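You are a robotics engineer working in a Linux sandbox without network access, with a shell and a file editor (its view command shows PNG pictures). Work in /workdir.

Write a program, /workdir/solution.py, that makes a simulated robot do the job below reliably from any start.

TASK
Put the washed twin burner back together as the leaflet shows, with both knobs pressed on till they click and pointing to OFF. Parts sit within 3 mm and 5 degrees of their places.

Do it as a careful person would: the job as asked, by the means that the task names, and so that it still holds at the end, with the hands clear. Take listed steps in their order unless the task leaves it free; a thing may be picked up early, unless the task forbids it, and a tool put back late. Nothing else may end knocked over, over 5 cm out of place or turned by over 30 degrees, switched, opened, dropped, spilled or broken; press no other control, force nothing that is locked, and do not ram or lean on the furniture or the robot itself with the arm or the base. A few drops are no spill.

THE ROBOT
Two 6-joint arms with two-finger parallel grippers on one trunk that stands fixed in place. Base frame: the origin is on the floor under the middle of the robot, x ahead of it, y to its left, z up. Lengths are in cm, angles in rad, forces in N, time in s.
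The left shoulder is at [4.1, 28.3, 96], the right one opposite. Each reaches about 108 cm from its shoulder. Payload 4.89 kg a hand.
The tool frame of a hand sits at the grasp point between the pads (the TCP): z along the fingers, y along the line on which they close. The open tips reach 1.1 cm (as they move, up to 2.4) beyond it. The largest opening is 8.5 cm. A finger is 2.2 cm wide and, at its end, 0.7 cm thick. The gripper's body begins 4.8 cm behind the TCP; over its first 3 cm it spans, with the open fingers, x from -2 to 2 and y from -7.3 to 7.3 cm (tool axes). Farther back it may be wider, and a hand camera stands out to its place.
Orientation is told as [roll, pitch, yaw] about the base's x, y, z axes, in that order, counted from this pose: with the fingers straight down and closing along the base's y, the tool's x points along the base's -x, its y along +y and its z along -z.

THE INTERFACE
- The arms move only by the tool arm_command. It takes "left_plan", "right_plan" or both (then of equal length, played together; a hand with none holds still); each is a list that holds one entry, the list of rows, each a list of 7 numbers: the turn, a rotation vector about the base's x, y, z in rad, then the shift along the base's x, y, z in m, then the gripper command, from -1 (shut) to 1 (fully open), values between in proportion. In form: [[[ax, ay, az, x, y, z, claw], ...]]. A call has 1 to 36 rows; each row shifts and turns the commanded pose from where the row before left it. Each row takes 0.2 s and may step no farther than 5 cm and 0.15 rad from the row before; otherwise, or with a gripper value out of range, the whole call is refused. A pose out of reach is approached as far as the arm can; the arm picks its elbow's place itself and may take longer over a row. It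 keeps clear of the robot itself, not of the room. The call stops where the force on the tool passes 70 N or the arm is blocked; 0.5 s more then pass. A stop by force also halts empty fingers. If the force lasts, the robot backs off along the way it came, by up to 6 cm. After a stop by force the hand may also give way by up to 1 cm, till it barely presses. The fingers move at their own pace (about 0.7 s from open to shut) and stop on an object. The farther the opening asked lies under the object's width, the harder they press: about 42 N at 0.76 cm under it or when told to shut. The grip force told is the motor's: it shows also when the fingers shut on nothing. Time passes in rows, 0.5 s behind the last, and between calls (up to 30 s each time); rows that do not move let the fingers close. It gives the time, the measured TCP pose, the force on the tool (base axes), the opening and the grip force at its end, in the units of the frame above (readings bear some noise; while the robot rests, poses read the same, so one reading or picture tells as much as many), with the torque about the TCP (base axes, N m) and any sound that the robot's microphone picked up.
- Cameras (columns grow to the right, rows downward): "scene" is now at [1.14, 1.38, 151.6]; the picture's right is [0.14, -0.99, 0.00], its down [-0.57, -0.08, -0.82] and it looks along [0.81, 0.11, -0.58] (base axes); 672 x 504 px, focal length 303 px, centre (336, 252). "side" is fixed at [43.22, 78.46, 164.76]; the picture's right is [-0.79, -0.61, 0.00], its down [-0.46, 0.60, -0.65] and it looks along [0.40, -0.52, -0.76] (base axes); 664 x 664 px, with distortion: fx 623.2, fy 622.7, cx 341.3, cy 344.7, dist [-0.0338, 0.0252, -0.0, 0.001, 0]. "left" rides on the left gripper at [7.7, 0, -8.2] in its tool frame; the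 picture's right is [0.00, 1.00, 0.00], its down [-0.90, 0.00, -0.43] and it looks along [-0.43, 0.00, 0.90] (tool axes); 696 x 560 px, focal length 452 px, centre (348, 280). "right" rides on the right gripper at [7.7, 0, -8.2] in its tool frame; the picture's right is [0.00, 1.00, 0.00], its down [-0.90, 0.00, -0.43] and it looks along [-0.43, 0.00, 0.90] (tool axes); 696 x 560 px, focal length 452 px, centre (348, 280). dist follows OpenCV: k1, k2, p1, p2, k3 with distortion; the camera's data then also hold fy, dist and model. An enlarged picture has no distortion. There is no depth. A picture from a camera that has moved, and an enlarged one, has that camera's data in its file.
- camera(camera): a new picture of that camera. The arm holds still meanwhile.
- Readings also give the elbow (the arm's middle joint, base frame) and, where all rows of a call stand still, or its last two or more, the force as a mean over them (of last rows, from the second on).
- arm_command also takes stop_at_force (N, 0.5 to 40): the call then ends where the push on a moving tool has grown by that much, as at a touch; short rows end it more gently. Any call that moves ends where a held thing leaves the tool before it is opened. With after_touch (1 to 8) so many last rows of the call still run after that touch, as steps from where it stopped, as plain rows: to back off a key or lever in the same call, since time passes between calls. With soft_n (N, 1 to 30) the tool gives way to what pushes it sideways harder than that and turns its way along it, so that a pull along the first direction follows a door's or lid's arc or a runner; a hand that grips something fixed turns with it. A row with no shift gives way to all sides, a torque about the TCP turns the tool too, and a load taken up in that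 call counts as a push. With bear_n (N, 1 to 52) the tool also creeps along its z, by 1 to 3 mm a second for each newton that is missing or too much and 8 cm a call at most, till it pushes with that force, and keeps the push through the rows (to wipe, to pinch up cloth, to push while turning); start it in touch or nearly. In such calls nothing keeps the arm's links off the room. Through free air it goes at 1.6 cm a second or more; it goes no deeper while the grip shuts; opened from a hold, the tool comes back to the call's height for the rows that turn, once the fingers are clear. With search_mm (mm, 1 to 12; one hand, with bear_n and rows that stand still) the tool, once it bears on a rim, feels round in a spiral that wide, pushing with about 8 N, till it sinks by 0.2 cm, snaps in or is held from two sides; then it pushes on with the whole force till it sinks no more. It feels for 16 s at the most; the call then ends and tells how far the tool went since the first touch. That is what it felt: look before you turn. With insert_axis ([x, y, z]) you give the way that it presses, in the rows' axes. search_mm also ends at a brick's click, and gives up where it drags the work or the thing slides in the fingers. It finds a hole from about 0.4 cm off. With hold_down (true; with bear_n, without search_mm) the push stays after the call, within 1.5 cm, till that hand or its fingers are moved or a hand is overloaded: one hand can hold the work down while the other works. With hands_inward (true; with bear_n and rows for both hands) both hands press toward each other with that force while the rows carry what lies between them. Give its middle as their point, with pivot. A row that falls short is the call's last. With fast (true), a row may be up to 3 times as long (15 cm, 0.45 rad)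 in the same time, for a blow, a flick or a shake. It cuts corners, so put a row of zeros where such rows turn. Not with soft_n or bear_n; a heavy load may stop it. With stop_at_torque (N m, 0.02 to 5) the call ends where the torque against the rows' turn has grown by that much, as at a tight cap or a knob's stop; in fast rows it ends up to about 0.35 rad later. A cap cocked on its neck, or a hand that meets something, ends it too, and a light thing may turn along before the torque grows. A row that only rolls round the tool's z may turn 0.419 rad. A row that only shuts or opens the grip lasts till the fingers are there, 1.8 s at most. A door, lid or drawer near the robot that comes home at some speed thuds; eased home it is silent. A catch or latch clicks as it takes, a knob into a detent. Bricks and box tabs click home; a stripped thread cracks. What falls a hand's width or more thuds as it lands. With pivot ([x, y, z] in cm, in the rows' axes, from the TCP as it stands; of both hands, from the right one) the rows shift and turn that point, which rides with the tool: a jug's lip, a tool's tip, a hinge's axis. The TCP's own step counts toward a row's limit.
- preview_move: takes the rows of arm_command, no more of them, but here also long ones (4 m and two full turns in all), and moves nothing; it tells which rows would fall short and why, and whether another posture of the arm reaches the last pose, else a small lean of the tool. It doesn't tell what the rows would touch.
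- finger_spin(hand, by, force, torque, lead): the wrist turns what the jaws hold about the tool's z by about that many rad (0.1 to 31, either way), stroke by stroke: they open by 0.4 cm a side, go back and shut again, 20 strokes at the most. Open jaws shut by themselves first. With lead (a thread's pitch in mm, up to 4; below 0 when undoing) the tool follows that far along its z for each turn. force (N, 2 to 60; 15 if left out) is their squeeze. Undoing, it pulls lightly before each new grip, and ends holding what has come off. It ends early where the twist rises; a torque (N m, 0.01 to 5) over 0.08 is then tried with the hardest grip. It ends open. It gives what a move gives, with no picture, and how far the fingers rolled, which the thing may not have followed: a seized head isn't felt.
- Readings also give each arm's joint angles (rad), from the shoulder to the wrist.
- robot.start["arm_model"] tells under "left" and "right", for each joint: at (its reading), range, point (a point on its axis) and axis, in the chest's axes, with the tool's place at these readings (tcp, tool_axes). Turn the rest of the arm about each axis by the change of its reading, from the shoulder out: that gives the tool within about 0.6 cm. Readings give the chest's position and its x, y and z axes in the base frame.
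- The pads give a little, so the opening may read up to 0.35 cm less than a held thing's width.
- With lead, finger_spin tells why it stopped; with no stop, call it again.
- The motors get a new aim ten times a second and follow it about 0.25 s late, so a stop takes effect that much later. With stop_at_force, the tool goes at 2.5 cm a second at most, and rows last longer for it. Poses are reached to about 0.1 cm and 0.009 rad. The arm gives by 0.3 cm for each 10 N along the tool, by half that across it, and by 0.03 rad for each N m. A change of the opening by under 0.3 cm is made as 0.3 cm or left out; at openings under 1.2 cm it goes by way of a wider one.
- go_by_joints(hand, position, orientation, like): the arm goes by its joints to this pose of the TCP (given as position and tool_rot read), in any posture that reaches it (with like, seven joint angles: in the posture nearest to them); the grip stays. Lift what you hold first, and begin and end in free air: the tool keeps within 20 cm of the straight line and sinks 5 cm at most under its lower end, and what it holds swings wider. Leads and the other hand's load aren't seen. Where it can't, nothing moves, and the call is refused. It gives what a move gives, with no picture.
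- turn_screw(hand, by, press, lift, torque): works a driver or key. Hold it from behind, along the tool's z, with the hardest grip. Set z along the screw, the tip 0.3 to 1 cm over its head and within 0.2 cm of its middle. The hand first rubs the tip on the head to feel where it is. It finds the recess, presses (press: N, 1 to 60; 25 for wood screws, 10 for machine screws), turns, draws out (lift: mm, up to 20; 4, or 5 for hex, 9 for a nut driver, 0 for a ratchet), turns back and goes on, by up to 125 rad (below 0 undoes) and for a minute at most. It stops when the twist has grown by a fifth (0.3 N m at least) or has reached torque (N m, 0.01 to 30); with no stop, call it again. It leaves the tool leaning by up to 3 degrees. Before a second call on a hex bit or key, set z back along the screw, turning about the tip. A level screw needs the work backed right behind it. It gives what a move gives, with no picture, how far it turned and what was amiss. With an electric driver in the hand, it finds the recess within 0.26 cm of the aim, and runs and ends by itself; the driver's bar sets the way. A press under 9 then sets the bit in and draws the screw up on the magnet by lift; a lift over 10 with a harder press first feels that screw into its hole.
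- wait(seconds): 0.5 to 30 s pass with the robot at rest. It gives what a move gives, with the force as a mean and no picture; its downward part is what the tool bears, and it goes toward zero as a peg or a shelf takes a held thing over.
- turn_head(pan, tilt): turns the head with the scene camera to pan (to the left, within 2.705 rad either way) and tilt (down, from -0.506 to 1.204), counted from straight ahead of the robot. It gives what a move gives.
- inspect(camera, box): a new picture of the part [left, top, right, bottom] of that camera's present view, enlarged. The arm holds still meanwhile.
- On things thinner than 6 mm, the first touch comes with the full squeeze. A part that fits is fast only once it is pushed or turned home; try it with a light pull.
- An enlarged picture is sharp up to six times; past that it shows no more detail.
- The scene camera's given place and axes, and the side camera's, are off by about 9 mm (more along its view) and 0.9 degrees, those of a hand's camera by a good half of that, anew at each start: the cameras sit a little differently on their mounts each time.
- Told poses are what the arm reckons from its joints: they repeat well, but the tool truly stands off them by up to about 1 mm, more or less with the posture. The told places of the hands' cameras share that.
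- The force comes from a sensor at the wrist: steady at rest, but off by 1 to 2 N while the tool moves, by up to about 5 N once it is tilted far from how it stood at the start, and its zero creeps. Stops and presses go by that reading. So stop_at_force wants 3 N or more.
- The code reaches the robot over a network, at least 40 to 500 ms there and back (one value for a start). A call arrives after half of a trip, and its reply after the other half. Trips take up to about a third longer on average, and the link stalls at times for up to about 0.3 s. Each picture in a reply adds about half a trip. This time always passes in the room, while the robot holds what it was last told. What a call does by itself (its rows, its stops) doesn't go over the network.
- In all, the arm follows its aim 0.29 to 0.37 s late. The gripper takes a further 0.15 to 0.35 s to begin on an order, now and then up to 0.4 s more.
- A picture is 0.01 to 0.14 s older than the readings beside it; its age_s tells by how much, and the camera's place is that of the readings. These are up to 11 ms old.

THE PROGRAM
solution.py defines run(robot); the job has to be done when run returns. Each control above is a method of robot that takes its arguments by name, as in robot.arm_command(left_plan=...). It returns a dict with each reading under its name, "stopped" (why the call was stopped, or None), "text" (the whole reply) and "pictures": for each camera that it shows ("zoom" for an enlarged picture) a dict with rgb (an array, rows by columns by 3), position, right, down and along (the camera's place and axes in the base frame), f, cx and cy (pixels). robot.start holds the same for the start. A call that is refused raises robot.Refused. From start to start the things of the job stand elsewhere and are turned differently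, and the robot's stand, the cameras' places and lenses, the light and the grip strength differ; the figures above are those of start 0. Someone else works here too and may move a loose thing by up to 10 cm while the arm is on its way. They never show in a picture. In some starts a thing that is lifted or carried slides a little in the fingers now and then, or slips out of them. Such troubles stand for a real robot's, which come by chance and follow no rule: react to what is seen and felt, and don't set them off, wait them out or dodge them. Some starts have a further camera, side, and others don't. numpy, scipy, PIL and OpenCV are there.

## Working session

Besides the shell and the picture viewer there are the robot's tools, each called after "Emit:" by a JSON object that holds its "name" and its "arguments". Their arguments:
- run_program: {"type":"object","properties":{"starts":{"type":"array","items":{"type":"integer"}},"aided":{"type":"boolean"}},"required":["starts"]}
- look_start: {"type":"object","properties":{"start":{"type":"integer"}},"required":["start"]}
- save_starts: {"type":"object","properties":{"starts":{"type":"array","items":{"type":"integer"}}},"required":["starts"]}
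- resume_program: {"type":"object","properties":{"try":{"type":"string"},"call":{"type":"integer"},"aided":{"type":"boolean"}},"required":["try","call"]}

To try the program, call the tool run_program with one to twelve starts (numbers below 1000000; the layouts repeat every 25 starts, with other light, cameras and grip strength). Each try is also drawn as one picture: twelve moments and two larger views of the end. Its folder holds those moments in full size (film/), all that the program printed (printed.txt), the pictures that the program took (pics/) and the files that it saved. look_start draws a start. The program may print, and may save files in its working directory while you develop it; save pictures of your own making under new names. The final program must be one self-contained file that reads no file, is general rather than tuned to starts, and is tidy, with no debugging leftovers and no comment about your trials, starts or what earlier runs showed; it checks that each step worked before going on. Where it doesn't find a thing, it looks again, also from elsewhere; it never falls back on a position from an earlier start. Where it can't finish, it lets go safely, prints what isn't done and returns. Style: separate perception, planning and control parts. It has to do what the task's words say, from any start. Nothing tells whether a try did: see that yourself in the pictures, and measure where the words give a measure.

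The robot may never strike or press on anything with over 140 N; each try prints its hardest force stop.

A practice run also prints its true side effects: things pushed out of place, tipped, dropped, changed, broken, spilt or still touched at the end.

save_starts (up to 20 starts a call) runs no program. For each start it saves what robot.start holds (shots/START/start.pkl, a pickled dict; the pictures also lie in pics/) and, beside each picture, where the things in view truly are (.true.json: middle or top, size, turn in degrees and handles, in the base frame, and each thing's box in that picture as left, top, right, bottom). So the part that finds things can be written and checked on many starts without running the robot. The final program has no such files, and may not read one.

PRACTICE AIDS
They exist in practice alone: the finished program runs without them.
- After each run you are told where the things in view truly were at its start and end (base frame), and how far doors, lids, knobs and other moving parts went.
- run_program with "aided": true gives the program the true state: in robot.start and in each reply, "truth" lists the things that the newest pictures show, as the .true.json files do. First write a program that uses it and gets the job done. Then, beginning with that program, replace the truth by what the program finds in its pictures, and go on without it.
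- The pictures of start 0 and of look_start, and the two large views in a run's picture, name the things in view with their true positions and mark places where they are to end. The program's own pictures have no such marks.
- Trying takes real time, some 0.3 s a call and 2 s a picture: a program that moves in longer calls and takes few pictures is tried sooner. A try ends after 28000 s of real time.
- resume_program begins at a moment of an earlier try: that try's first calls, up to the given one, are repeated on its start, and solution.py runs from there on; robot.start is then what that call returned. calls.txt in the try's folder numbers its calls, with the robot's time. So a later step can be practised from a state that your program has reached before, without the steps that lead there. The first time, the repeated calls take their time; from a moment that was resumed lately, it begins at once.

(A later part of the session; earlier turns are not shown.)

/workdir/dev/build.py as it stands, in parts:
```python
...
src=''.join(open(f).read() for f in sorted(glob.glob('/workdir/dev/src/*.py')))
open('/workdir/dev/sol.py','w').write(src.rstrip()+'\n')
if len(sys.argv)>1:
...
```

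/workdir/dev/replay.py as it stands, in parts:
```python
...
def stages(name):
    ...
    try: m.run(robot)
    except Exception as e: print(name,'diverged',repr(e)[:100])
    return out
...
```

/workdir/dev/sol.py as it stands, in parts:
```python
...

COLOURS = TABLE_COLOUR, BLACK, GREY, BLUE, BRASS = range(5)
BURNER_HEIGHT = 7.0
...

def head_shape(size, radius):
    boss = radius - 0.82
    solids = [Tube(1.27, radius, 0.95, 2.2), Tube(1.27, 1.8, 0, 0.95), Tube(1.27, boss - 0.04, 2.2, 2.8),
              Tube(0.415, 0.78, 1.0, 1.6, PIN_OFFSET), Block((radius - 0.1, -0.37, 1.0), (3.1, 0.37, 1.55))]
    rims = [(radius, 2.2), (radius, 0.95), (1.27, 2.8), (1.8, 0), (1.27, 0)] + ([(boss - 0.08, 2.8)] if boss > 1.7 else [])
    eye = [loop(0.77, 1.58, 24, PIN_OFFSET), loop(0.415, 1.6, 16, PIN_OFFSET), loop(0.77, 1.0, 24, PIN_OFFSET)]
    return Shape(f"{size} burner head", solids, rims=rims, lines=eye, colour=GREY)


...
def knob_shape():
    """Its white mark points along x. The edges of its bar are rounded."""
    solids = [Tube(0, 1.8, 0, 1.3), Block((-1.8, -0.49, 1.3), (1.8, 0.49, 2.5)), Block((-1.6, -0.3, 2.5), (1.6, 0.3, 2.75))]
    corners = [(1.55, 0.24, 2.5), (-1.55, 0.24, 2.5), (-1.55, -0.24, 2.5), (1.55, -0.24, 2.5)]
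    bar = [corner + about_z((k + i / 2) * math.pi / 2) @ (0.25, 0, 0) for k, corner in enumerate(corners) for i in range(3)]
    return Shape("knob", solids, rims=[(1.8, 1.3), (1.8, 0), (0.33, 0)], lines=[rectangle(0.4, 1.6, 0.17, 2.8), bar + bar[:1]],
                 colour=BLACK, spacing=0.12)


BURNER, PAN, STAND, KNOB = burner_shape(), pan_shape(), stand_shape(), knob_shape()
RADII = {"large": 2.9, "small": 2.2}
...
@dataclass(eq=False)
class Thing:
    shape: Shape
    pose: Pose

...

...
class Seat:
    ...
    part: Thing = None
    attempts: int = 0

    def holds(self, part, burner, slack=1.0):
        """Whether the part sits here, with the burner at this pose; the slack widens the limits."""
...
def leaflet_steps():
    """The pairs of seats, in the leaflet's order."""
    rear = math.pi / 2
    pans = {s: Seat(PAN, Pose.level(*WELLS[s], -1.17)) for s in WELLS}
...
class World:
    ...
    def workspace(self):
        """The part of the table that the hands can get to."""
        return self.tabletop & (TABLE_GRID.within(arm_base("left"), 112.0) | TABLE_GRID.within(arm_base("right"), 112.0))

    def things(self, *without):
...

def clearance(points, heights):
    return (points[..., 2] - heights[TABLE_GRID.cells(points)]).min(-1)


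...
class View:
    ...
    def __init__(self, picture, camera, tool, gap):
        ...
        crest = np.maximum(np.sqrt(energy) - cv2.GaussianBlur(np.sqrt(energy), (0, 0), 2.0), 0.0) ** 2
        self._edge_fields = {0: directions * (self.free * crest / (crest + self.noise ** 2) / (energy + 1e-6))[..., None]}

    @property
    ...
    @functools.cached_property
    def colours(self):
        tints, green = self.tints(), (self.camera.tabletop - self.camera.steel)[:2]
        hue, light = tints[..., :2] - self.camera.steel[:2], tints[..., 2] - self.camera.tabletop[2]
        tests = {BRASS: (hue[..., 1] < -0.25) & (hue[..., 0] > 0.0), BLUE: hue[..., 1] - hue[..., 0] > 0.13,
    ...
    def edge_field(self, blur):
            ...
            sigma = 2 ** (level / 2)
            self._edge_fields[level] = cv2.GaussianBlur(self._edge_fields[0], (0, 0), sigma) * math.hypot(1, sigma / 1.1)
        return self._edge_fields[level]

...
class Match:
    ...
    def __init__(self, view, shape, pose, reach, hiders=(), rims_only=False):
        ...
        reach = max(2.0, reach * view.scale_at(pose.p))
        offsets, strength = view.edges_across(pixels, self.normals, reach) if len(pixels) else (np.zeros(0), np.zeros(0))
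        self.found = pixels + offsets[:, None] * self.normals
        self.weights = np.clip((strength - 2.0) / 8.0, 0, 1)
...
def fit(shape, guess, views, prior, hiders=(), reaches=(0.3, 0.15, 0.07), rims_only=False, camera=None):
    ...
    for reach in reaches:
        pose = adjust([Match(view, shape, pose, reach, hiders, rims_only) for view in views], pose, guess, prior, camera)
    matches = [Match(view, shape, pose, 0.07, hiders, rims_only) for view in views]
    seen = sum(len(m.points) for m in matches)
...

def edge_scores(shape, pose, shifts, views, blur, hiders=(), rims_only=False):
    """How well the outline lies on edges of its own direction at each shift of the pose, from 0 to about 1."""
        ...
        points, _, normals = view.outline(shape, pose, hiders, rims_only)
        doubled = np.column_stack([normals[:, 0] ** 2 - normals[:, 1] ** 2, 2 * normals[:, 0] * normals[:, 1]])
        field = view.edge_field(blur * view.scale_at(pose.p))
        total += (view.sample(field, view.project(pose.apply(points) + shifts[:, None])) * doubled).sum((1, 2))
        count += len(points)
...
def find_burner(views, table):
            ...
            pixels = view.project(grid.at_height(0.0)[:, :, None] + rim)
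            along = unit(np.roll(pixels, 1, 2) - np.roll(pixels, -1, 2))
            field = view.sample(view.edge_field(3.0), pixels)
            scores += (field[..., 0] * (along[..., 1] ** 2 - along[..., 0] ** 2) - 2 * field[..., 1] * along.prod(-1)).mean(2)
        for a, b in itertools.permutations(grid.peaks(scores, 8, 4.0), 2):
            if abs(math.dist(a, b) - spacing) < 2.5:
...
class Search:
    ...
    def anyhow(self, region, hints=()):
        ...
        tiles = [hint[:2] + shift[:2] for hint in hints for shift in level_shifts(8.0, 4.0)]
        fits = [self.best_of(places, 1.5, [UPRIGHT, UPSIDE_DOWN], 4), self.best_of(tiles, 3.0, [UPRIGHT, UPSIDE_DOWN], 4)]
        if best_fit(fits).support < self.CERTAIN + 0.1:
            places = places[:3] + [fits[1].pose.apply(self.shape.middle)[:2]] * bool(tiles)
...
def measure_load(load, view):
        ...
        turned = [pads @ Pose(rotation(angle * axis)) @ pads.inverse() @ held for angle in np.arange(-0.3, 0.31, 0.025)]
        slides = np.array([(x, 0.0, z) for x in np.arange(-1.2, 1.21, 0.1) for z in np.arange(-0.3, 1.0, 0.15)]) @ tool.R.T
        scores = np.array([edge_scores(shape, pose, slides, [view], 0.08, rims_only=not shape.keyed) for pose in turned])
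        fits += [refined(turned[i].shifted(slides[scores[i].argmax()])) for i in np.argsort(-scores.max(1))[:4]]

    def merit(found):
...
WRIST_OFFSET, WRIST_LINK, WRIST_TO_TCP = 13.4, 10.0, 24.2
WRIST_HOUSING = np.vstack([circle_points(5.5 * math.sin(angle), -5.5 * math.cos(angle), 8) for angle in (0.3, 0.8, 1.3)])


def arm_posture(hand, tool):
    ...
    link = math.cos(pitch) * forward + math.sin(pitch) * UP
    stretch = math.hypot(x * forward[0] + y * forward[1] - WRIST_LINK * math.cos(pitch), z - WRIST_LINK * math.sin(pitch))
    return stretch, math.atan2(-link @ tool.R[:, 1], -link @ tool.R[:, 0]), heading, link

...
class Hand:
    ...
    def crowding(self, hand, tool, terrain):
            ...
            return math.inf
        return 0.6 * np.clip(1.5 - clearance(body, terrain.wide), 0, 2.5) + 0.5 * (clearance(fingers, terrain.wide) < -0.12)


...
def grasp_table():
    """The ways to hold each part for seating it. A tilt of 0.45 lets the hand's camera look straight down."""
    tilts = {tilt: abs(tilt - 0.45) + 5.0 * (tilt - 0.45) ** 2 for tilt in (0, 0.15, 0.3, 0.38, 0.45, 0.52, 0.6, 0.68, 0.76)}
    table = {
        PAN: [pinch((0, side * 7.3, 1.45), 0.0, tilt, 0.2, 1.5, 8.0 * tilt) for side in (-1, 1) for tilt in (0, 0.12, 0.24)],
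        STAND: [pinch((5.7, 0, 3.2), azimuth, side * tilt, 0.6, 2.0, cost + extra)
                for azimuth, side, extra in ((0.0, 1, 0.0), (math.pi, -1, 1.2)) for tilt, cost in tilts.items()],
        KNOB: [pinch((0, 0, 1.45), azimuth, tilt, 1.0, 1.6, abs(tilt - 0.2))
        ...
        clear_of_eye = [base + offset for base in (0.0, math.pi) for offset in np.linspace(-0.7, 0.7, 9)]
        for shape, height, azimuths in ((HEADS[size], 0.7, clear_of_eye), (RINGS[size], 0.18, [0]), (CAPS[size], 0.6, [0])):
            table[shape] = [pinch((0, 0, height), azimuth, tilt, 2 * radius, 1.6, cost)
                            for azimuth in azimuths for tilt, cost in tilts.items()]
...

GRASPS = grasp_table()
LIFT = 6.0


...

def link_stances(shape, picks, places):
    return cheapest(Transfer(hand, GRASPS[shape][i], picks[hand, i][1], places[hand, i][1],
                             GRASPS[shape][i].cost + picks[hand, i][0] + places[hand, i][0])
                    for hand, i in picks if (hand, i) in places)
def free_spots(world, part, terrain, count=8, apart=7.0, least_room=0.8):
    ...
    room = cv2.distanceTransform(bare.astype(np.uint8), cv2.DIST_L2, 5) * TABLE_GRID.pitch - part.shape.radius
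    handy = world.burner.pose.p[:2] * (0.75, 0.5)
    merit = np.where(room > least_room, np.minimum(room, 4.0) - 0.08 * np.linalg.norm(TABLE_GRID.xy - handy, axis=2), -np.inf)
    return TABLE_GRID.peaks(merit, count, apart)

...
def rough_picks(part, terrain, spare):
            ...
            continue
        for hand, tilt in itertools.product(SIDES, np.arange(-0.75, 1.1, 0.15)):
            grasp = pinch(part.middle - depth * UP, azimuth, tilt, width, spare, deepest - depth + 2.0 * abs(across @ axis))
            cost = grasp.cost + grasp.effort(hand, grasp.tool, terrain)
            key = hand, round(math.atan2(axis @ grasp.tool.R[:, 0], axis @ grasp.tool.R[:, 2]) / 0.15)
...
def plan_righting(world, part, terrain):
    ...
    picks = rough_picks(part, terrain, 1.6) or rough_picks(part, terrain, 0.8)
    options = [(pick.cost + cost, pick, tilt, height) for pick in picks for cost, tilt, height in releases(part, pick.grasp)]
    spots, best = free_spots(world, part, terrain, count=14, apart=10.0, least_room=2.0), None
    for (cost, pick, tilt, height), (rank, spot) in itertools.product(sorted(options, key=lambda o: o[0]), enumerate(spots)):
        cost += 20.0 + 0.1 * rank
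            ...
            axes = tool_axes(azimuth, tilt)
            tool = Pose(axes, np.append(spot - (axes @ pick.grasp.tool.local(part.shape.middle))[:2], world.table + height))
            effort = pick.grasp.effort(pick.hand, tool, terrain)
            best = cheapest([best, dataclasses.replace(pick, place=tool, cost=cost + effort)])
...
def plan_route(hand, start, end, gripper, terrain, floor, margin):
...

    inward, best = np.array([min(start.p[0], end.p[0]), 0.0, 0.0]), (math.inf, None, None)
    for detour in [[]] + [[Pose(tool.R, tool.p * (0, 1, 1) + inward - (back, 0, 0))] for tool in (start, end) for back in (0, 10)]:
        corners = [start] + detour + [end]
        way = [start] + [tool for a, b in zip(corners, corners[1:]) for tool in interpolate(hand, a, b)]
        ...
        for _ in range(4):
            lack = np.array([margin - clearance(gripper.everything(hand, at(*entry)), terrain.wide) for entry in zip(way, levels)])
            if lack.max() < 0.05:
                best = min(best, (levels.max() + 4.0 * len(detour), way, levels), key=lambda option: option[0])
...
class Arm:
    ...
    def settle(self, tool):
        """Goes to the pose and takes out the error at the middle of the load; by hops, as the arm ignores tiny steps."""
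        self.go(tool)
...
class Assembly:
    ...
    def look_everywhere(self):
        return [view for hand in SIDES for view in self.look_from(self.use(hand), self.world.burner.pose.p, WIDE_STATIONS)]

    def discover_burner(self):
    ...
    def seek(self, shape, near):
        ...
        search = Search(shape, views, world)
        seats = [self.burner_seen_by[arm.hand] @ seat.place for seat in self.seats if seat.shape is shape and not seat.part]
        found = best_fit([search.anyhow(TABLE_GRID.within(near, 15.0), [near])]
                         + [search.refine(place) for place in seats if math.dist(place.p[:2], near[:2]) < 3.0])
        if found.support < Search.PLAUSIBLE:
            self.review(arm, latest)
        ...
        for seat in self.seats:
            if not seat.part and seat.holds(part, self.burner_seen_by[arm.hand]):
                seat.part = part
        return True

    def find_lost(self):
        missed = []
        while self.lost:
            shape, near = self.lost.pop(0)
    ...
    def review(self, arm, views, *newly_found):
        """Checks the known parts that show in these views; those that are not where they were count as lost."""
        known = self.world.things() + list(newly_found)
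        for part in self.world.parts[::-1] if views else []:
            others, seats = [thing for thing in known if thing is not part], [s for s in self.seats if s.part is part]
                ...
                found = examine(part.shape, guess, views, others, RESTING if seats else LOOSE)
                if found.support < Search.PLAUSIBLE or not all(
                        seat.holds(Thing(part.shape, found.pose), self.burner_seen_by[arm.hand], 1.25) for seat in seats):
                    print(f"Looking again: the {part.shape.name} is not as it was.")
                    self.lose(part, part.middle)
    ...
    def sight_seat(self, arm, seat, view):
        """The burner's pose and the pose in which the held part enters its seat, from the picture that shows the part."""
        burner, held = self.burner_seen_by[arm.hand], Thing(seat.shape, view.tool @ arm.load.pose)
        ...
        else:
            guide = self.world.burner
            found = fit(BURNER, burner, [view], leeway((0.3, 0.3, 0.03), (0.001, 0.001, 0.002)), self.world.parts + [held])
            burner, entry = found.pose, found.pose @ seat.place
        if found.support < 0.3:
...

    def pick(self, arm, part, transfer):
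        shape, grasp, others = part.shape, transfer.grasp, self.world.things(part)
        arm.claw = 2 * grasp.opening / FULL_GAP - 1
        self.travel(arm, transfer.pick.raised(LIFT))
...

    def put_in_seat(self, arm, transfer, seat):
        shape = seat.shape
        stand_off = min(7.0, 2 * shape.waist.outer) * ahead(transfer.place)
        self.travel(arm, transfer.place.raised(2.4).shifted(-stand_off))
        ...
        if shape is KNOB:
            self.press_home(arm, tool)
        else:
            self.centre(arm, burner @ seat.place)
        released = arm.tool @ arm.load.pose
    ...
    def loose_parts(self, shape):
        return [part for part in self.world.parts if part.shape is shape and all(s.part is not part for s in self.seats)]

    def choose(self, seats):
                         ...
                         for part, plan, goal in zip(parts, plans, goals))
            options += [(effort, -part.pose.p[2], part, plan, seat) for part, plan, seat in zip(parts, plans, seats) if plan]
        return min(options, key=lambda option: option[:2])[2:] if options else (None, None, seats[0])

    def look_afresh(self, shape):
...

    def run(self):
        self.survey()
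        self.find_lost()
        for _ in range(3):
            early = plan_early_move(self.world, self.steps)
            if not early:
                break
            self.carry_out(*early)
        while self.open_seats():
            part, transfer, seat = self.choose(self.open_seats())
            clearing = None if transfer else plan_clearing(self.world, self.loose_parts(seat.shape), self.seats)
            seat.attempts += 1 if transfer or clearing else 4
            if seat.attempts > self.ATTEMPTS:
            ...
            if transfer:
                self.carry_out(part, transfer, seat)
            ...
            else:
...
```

```bash
cd /workdir/dev; cp -r src src_v5; python3 - <<'EOF'
from ed import sub
sub('src/b_shapes.py',
('COLOURS = TABLE_COLOUR, BLACK','TABLE_COLOUR, BLACK'),
('''    rims = [(radius, 2.2), (radius, 0.95), (1.27, 2.8), (1.8, 0), (1.27, 0)] + ([(boss - 0.08, 2.8)] if boss > 1.7 else [])
''','''    rims = [(radius, 2.2), (radius, 0.95), (1.27, 2.8), (1.8, 0), (1.27, 0)]
    if boss > 1.7:
        rims.append((boss - 0.08, 2.8))
'''),
('''def head_shape(size, radius):
''','''def head_shape(size, radius):
    """Its eye, which goes over the igniter pin, points along x."""
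'''),
('''    solids = [Tube(0, 1.8, 0, 1.3), Block((-1.8, -0.49, 1.3), (1.8, 0.49, 2.5)), Block((-1.6, -0.3, 2.5), (1.6, 0.3, 2.75))]
''','''    solids = [Tube(0, 1.8, 0, 1.3), Block((-1.8, -0.49, 1.3), (1.8, 0.49, 2.5)),
              Block((-1.6, -0.3, 2.5), (1.6, 0.3, 2.75))]
'''),
('''    bar = [corner + about_z((k + i / 2) * math.pi / 2) @ (0.25, 0, 0) for k, corner in enumerate(corners) for i in range(3)]
    return Shape("knob", solids, rims=[(1.8, 1.3), (1.8, 0), (0.33, 0)], lines=[rectangle(0.4, 1.6, 0.17, 2.8), bar + bar[:1]],
                 colour=BLACK, spacing=0.12)
''','''    bar = [corner + about_z((k + i / 2) * math.pi / 2) @ (0.25, 0, 0)
           for k, corner in enumerate(corners) for i in range(3)]
    mark = rectangle(0.4, 1.6, 0.17, 2.8)
    return Shape("knob", solids, rims=[(1.8, 1.3), (1.8, 0), (0.33, 0)], lines=[mark, bar + bar[:1]], colour=BLACK,
                 spacing=0.12)
'''),
('''class Thing:
''','''class Thing:
    """A shape at a pose."""
'''),
('''    attempts: int = 0
''','''    attempts: int = 0
    clicked: bool = False
'''),
('''    """The pairs of seats, in the leaflet's order."""
''','''    """The pairs of seats, in the leaflet's order. The heads' eyes and the knobs' marks (OFF) point to the rear."""
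'''))
sub('src/c_perception.py',
('''        return self.tabletop & (TABLE_GRID.within(arm_base("left"), 112.0) | TABLE_GRID.within(arm_base("right"), 112.0))
''','''        left, right = (TABLE_GRID.within(arm_base(hand), 112.0) for hand in SIDES)
        return self.tabletop & (left | right)
'''),
('''def clearance(points, heights):
''','''def clearance(points, heights):
    """How far the lowest of the points is above the height map."""
'''),
('''        self._edge_fields = {0: directions * (self.free * crest / (crest + self.noise ** 2) / (energy + 1e-6))[..., None]}
''','''        sharpness = self.free * crest / (crest + self.noise ** 2)
        self._edge_fields = {0: directions * (sharpness / (energy + 1e-6))[..., None]}
'''),
('''    def colours(self):
''','''    def colours(self):
        """The class of colour of each pixel."""
'''),
('''            self._edge_fields[level] = cv2.GaussianBlur(self._edge_fields[0], (0, 0), sigma) * math.hypot(1, sigma / 1.1)
''','''            spread = cv2.GaussianBlur(self._edge_fields[0], (0, 0), sigma)
            self._edge_fields[level] = spread * math.hypot(1, sigma / 1.1)
'''),
('''        offsets, strength = view.edges_across(pixels, self.normals, reach) if len(pixels) else (np.zeros(0), np.zeros(0))
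''','''        offsets, strength = view.edges_across(pixels, self.normals, reach) if len(pixels) else np.zeros((2, 0))
'''),
('''        pose = adjust([Match(view, shape, pose, reach, hiders, rims_only) for view in views], pose, guess, prior, camera)
''','''        matches = [Match(view, shape, pose, reach, hiders, rims_only) for view in views]
        pose = adjust(matches, pose, guess, prior, camera)
'''),
('''            along = unit(np.roll(pixels, 1, 2) - np.roll(pixels, -1, 2))
            field = view.sample(view.edge_field(3.0), pixels)
            scores += (field[..., 0] * (along[..., 1] ** 2 - along[..., 0] ** 2) - 2 * field[..., 1] * along.prod(-1)).mean(2)
''','''            along = unit(np.roll(pixels, 1, 2) - np.roll(pixels, -1, 2))
            scores -= (view.sample(view.edge_field(3.0), pixels) * doubled(along)).sum(3).mean(2)
'''),
('''        doubled = np.column_stack([normals[:, 0] ** 2 - normals[:, 1] ** 2, 2 * normals[:, 0] * normals[:, 1]])
''',''),
('''shifts[:, None])) * doubled).sum((1, 2))''','''shifts[:, None])) * doubled(normals)).sum((1, 2))'''),
('''def edge_scores(''','''def doubled(directions):
    """Unit vectors at twice the angles of these, so that opposite directions come out alike."""
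    x, y = directions[..., 0], directions[..., 1]
    return np.stack([x ** 2 - y ** 2, 2 * x * y], -1)


def edge_scores('''),
('''        total += (view.sample(field, view.project(pose.apply(points) + shifts[:, None])) * doubled(normals)).sum((1, 2))
''','''        pixels = view.project(pose.apply(points) + shifts[:, None])
        total += (view.sample(field, pixels) * doubled(normals)).sum((1, 2))
'''),
('''        fits = [self.best_of(places, 1.5, [UPRIGHT, UPSIDE_DOWN], 4), self.best_of(tiles, 3.0, [UPRIGHT, UPSIDE_DOWN], 4)]
''','''        flat = [UPRIGHT, UPSIDE_DOWN]
        fits = [self.best_of(places, 1.5, flat, 4), self.best_of(tiles, 3.0, flat, 4)]
'''),
('''        slides = np.array([(x, 0.0, z) for x in np.arange(-1.2, 1.21, 0.1) for z in np.arange(-0.3, 1.0, 0.15)]) @ tool.R.T
        scores = np.array([edge_scores(shape, pose, slides, [view], 0.08, rims_only=not shape.keyed) for pose in turned])
''','''        slides = np.array([(x, 0.0, z) for x in np.arange(-1.2, 1.21, 0.1) for z in np.arange(-0.3, 1.0, 0.15)])
        slides, rims_only = slides @ tool.R.T, not shape.keyed
        scores = np.array([edge_scores(shape, pose, slides, [view], 0.08, rims_only=rims_only) for pose in turned])
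'''))
sub('src/d_planning.py',
('''WRIST_HOUSING = np.vstack([circle_points(5.5 * math.sin(angle), -5.5 * math.cos(angle), 8) for angle in (0.3, 0.8, 1.3)])
''','''WRIST_HOUSING = np.vstack([circle_points(5.5 * math.sin(a), -5.5 * math.cos(a), 8) for a in (0.3, 0.8, 1.3)])
LIFT = 6.0
'''),
('''GRASPS = grasp_table()
LIFT = 6.0
''','''GRASPS = grasp_table()
'''),
('''    stretch = math.hypot(x * forward[0] + y * forward[1] - WRIST_LINK * math.cos(pitch), z - WRIST_LINK * math.sin(pitch))
''','''    outward = x * forward[0] + y * forward[1]
    stretch = math.hypot(outward - WRIST_LINK * math.cos(pitch), z - WRIST_LINK * math.sin(pitch))
'''),
('''        return 0.6 * np.clip(1.5 - clearance(body, terrain.wide), 0, 2.5) + 0.5 * (clearance(fingers, terrain.wide) < -0.12)
''','''        fingers_near = clearance(fingers, terrain.wide) < -0.12
        return 0.6 * np.clip(1.5 - clearance(body, terrain.wide), 0, 2.5) + 0.5 * fingers_near
'''),
('''    tilts = {tilt: abs(tilt - 0.45) + 5.0 * (tilt - 0.45) ** 2 for tilt in (0, 0.15, 0.3, 0.38, 0.45, 0.52, 0.6, 0.68, 0.76)}
''','''    tilts = {tilt: abs(tilt - 0.45) + 5.0 * (tilt - 0.45) ** 2
             for tilt in (0, 0.15, 0.3, 0.38, 0.45, 0.52, 0.6, 0.68, 0.76)}
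'''),
('''0.2, 1.5, 8.0 * tilt) for side in (-1, 1) for tilt in (0, 0.12, 0.24)],
''','''0.2, 1.5, 8.0 * tilt)
              for side in (-1, 1) for tilt in (0, 0.12, 0.24)],
'''),
('''        for shape, height, azimuths in ((HEADS[size], 0.7, clear_of_eye), (RINGS[size], 0.18, [0]), (CAPS[size], 0.6, [0])):
''','''        round_parts = (HEADS[size], 0.7, clear_of_eye), (RINGS[size], 0.18, [0]), (CAPS[size], 0.6, [0])
        for shape, height, azimuths in round_parts:
'''),
('''def link_stances(shape, picks, places):
''','''def link_stances(shape, picks, places):
    """The cheapest transfer whose hand and grasp serve at both ends."""
'''),
('''    handy = world.burner.pose.p[:2] * (0.75, 0.5)
    merit = np.where(room > least_room, np.minimum(room, 4.0) - 0.08 * np.linalg.norm(TABLE_GRID.xy - handy, axis=2), -np.inf)
''','''    remoteness = np.linalg.norm(TABLE_GRID.xy - world.burner.pose.p[:2] * (0.75, 0.5), axis=2)
    merit = np.where(room > least_room, np.minimum(room, 4.0) - 0.08 * remoteness, -np.inf)
'''),
('''        for hand, tilt in itertools.product(SIDES, np.arange(-0.75, 1.1, 0.15)):
            grasp = pinch(part.middle - depth * UP, azimuth, tilt, width, spare, deepest - depth + 2.0 * abs(across @ axis))
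''','''        insecurity = deepest - depth + 2.0 * abs(across @ axis)
        for hand, tilt in itertools.product(SIDES, np.arange(-0.75, 1.1, 0.15)):
            grasp = pinch(part.middle - depth * UP, azimuth, tilt, width, spare, insecurity)
'''),
('''    options = [(pick.cost + cost, pick, tilt, height) for pick in picks for cost, tilt, height in releases(part, pick.grasp)]
''','''    options = sorted(((pick.cost + cost, pick, tilt, height)
                      for pick in picks for cost, tilt, height in releases(part, pick.grasp)), key=lambda o: o[0])
'''),
('''itertools.product(sorted(options, key=lambda o: o[0]), enumerate(spots))''','''itertools.product(options, enumerate(spots))'''),
('''            tool = Pose(axes, np.append(spot - (axes @ pick.grasp.tool.local(part.shape.middle))[:2], world.table + height))
''','''            middle = axes @ pick.grasp.tool.local(part.shape.middle)
            tool = Pose(axes, np.append(spot - middle[:2], world.table + height))
'''),
('''    inward, best = np.array([min(start.p[0], end.p[0]), 0.0, 0.0]), (math.inf, None, None)
    for detour in [[]] + [[Pose(tool.R, tool.p * (0, 1, 1) + inward - (back, 0, 0))] for tool in (start, end) for back in (0, 10)]:
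''','''    def shortfall(tool, height):
        return margin - clearance(gripper.everything(hand, at(tool, height)), terrain.wide)

    nearer, best = min(start.p[0], end.p[0]), (math.inf, None, None)
    detours = [[Pose(tool.R, (nearer - back, *tool.p[1:]))] for tool in (start, end) for back in (0, 10)]
    for detour in [[]] + detours:
'''),
('''            lack = np.array([margin - clearance(gripper.everything(hand, at(*entry)), terrain.wide) for entry in zip(way, levels)])
''','''            lack = np.array([shortfall(tool, level) for tool, level in zip(way, levels)])
'''))
sub('src/e_control.py',
('''        """Goes to the pose and takes out the error at the middle of the load; by hops, as the arm ignores tiny steps."""''',
'''        """Goes to the pose and takes out the error at the load's middle; by hops, as the arm ignores tiny steps."""'''),
('''        return [view for hand in SIDES for view in self.look_from(self.use(hand), self.world.burner.pose.p, WIDE_STATIONS)]
''','''        centre = self.world.burner.pose.p
        return [view for hand in SIDES for view in self.look_from(self.use(hand), centre, WIDE_STATIONS)]
'''),
('''        seats = [self.burner_seen_by[arm.hand] @ seat.place for seat in self.seats if seat.shape is shape and not seat.part]
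        found = best_fit([search.anyhow(TABLE_GRID.within(near, 15.0), [near])]
                         + [search.refine(place) for place in seats if math.dist(place.p[:2], near[:2]) < 3.0])
''','''        burner = self.burner_seen_by[arm.hand]
        places = [burner @ seat.place for seat in self.seats if seat.shape is shape and not seat.part]
        found = best_fit([search.anyhow(TABLE_GRID.within(near, 15.0), [near])]
                         + [search.refine(place) for place in places if math.dist(place.p[:2], near[:2]) < 3.0])
'''),
('''            if not seat.part and seat.holds(part, self.burner_seen_by[arm.hand]):
''','''            if not seat.part and seat.holds(part, self.burner_seen_by[arm.hand]) and (seat.clicked or shape is not KNOB):
'''.replace('''if not seat.part and seat.holds(part, self.burner_seen_by[arm.hand]) and (seat.clicked or shape is not KNOB):''','''unlatched = shape is KNOB and not seat.clicked
            if not seat.part and not unlatched and seat.holds(part, self.burner_seen_by[arm.hand]):''')),
('''        known = self.world.things() + list(newly_found)
''','''        known, burner = self.world.things() + list(newly_found), self.burner_seen_by[arm.hand]
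'''),
('''                if found.support < Search.PLAUSIBLE or not all(
                        seat.holds(Thing(part.shape, found.pose), self.burner_seen_by[arm.hand], 1.25) for seat in seats):
''','''                unseated = any(not seat.holds(Thing(part.shape, found.pose), burner, 1.25) for seat in seats)
                if found.support < Search.PLAUSIBLE or unseated:
'''),
('''"""The burner's pose and the pose in which the held part enters its seat, from the picture that shows the part."""''',
'''"""The burner's pose and the pose in which the held part enters its seat, from a picture that shows both."""'''),
('''            guide = self.world.burner
            found = fit(BURNER, burner, [view], leeway((0.3, 0.3, 0.03), (0.001, 0.001, 0.002)), self.world.parts + [held])
''','''            guide, prior = self.world.burner, leeway((0.3, 0.3, 0.03), (0.001, 0.001, 0.002))
            found = fit(BURNER, burner, [view], prior, self.world.parts + [held])
'''),
('''    def pick(self, arm, part, transfer):
''','''    def pick(self, arm, part, transfer):
        """Takes the part, after a look from above and another with the fingers round it."""
'''),
('''    def put_in_seat(self, arm, transfer, seat):
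''','''    def put_in_seat(self, arm, transfer, seat):
        """Measures the held part and its seat in one picture, puts the part in, and checks that it sits right."""
'''),
('''            self.press_home(arm, tool)
''','''            self.press_home(arm, tool)
            seat.clicked = True
'''),
('''    def find_lost(self):
''','''    def find_lost(self):
        """Seeks every part whose place is not known, twice if need be."""
'''),
('''        return [part for part in self.world.parts if part.shape is shape and all(s.part is not part for s in self.seats)]
''','''        seated = [seat.part for seat in self.seats]
        return [part for part in self.world.parts if part.shape is shape and part not in seated]
'''),
('''            options += [(effort, -part.pose.p[2], part, plan, seat) for part, plan, seat in zip(parts, plans, seats) if plan]
''','''            options += [(effort, -part.pose.p[2], part, plan, seat)
                        for part, plan, seat in zip(parts, plans, seats) if plan]
'''),
('''    def run(self):
        self.survey()
        self.find_lost()
        for _ in range(3):
            early = plan_early_move(self.world, self.steps)
            if not early:
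                break
            self.carry_out(*early)
        while self.open_seats():
            part, transfer, seat = self.choose(self.open_seats())
            clearing = None if transfer else plan_clearing(self.world, self.loose_parts(seat.shape), self.seats)
            seat.attempts += 1 if transfer or clearing else 4
            if seat.attempts > self.ATTEMPTS:
                raise GivingUp(f"the {seat.shape.name} " + ("does not get into its place" if transfer else "cannot be taken"))
            if transfer:
                self.carry_out(part, transfer, seat)
            elif clearing:
                self.carry_out(*clearing)
            else:
                self.look_afresh(seat.shape)
''','''    def advance(self):
        """Brings the next part nearer to its seat; where it cannot be taken, makes room round it or looks again."""
        part, transfer, seat = self.choose(self.open_seats())
        clearing = None if transfer else plan_clearing(self.world, self.loose_parts(seat.shape), self.seats)
        seat.attempts += 1 if transfer or clearing else 4
        if seat.attempts > self.ATTEMPTS:
            trouble = "does not get into its place" if transfer else "cannot be taken"
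            raise GivingUp(f"the {seat.shape.name} {trouble}")
        if transfer:
            self.carry_out(part, transfer, seat)
        elif clearing:
            self.carry_out(*clearing)
        else:
            self.look_afresh(seat.shape)

    def run(self):
        self.survey()
        self.find_lost()
        for _ in range(3):
            early = plan_early_move(self.world, self.steps)
            if not early:
                break
            self.carry_out(*early)
        while self.open_seats():
            self.advance()
'''),
('''        print(f"Stopped: {reason}. Not in place: {', '.join(seat.shape.name for seat in job.seats if not seat.part)}.")
''','''        undone = ", ".join(seat.shape.name for seat in job.seats if not seat.part) or "the last check"
        print(f"Stopped: {reason}. Not done: {undone}.")
'''))
EOF
python3 build.py truthlib harness; awk 'length>120{print FILENAME":"FNR, length}' sol.py
cat > same.py <<'EOF'
# replays a recorded run against the present source and compares the commands
import sys,pickle,numpy as np,types,replay
def check(name):
    _,robot=replay.load(name); calls=pickle.load(open('/workdir/runs/'+name+'/rec.pkl','rb'))[1]
    m=types.ModuleType('m'); sys.modules['m']=m; exec(compile(open('/workdir/dev/sol.py').read(),'sol','exec'),m.__dict__)
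    worst=[0.0]
    class R:
        start=robot.start; Refused=robot.Refused
        def __getattr__(s,fn):
            def call(**kw):
                old=calls[robot.n][1]; assert old.keys()==kw.keys(),(robot.n,old.keys(),kw.keys())
                for k in kw:
                    if k.endswith('plan'): worst[0]=max(worst[0],np.abs(np.array(kw[k])-np.array(old[k])).max())
                return getattr(robot,fn)(**kw)
            return call
    try: m.run(R())
    except Exception as e: return name,'diverged',robot.n,repr(e)[:200]
    return name,robot.n,len(calls),worst[0]
if __name__=='__main__':
    from multiprocessing import Pool
    for r in Pool(2,maxtasksperchild=1).map(check,sys.argv[1:],1): print(r)
EOF
python3 same.py 018_start62 018_start79 2>&1 | tail -4; python3 t40.py 4 | tail -4
```

```text
Looking again: the knob has moved.
The burner is assembled.
('018_start62', 322, 322, 0.0)
('018_start79', 289, 289, 0.0)
import 0.4044654369354248
[(('down', 'plate', 'ok'), 1), (('down', 'table', 'ok'), 17), (('edge', 'plate', 'ok'), 1), (('edge', 'table', 'ok'), 6), (('side', 'plate', 'ok'), 1), (('side', 'table', 'cleared'), 1), (('side', 'table', 'ok'), 3), (('up', 'plate', 'ok'), 6), (('up', 'table', 'FAIL'), 2), (('up', 'table', 'ok'), 62)]
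up table 20 0 large burner cap [-18.3  16.4  -6. ] 0 -1.6
up table 22 0 small burner cap [30.4 20.1 -6. ] 0 -1.6
```

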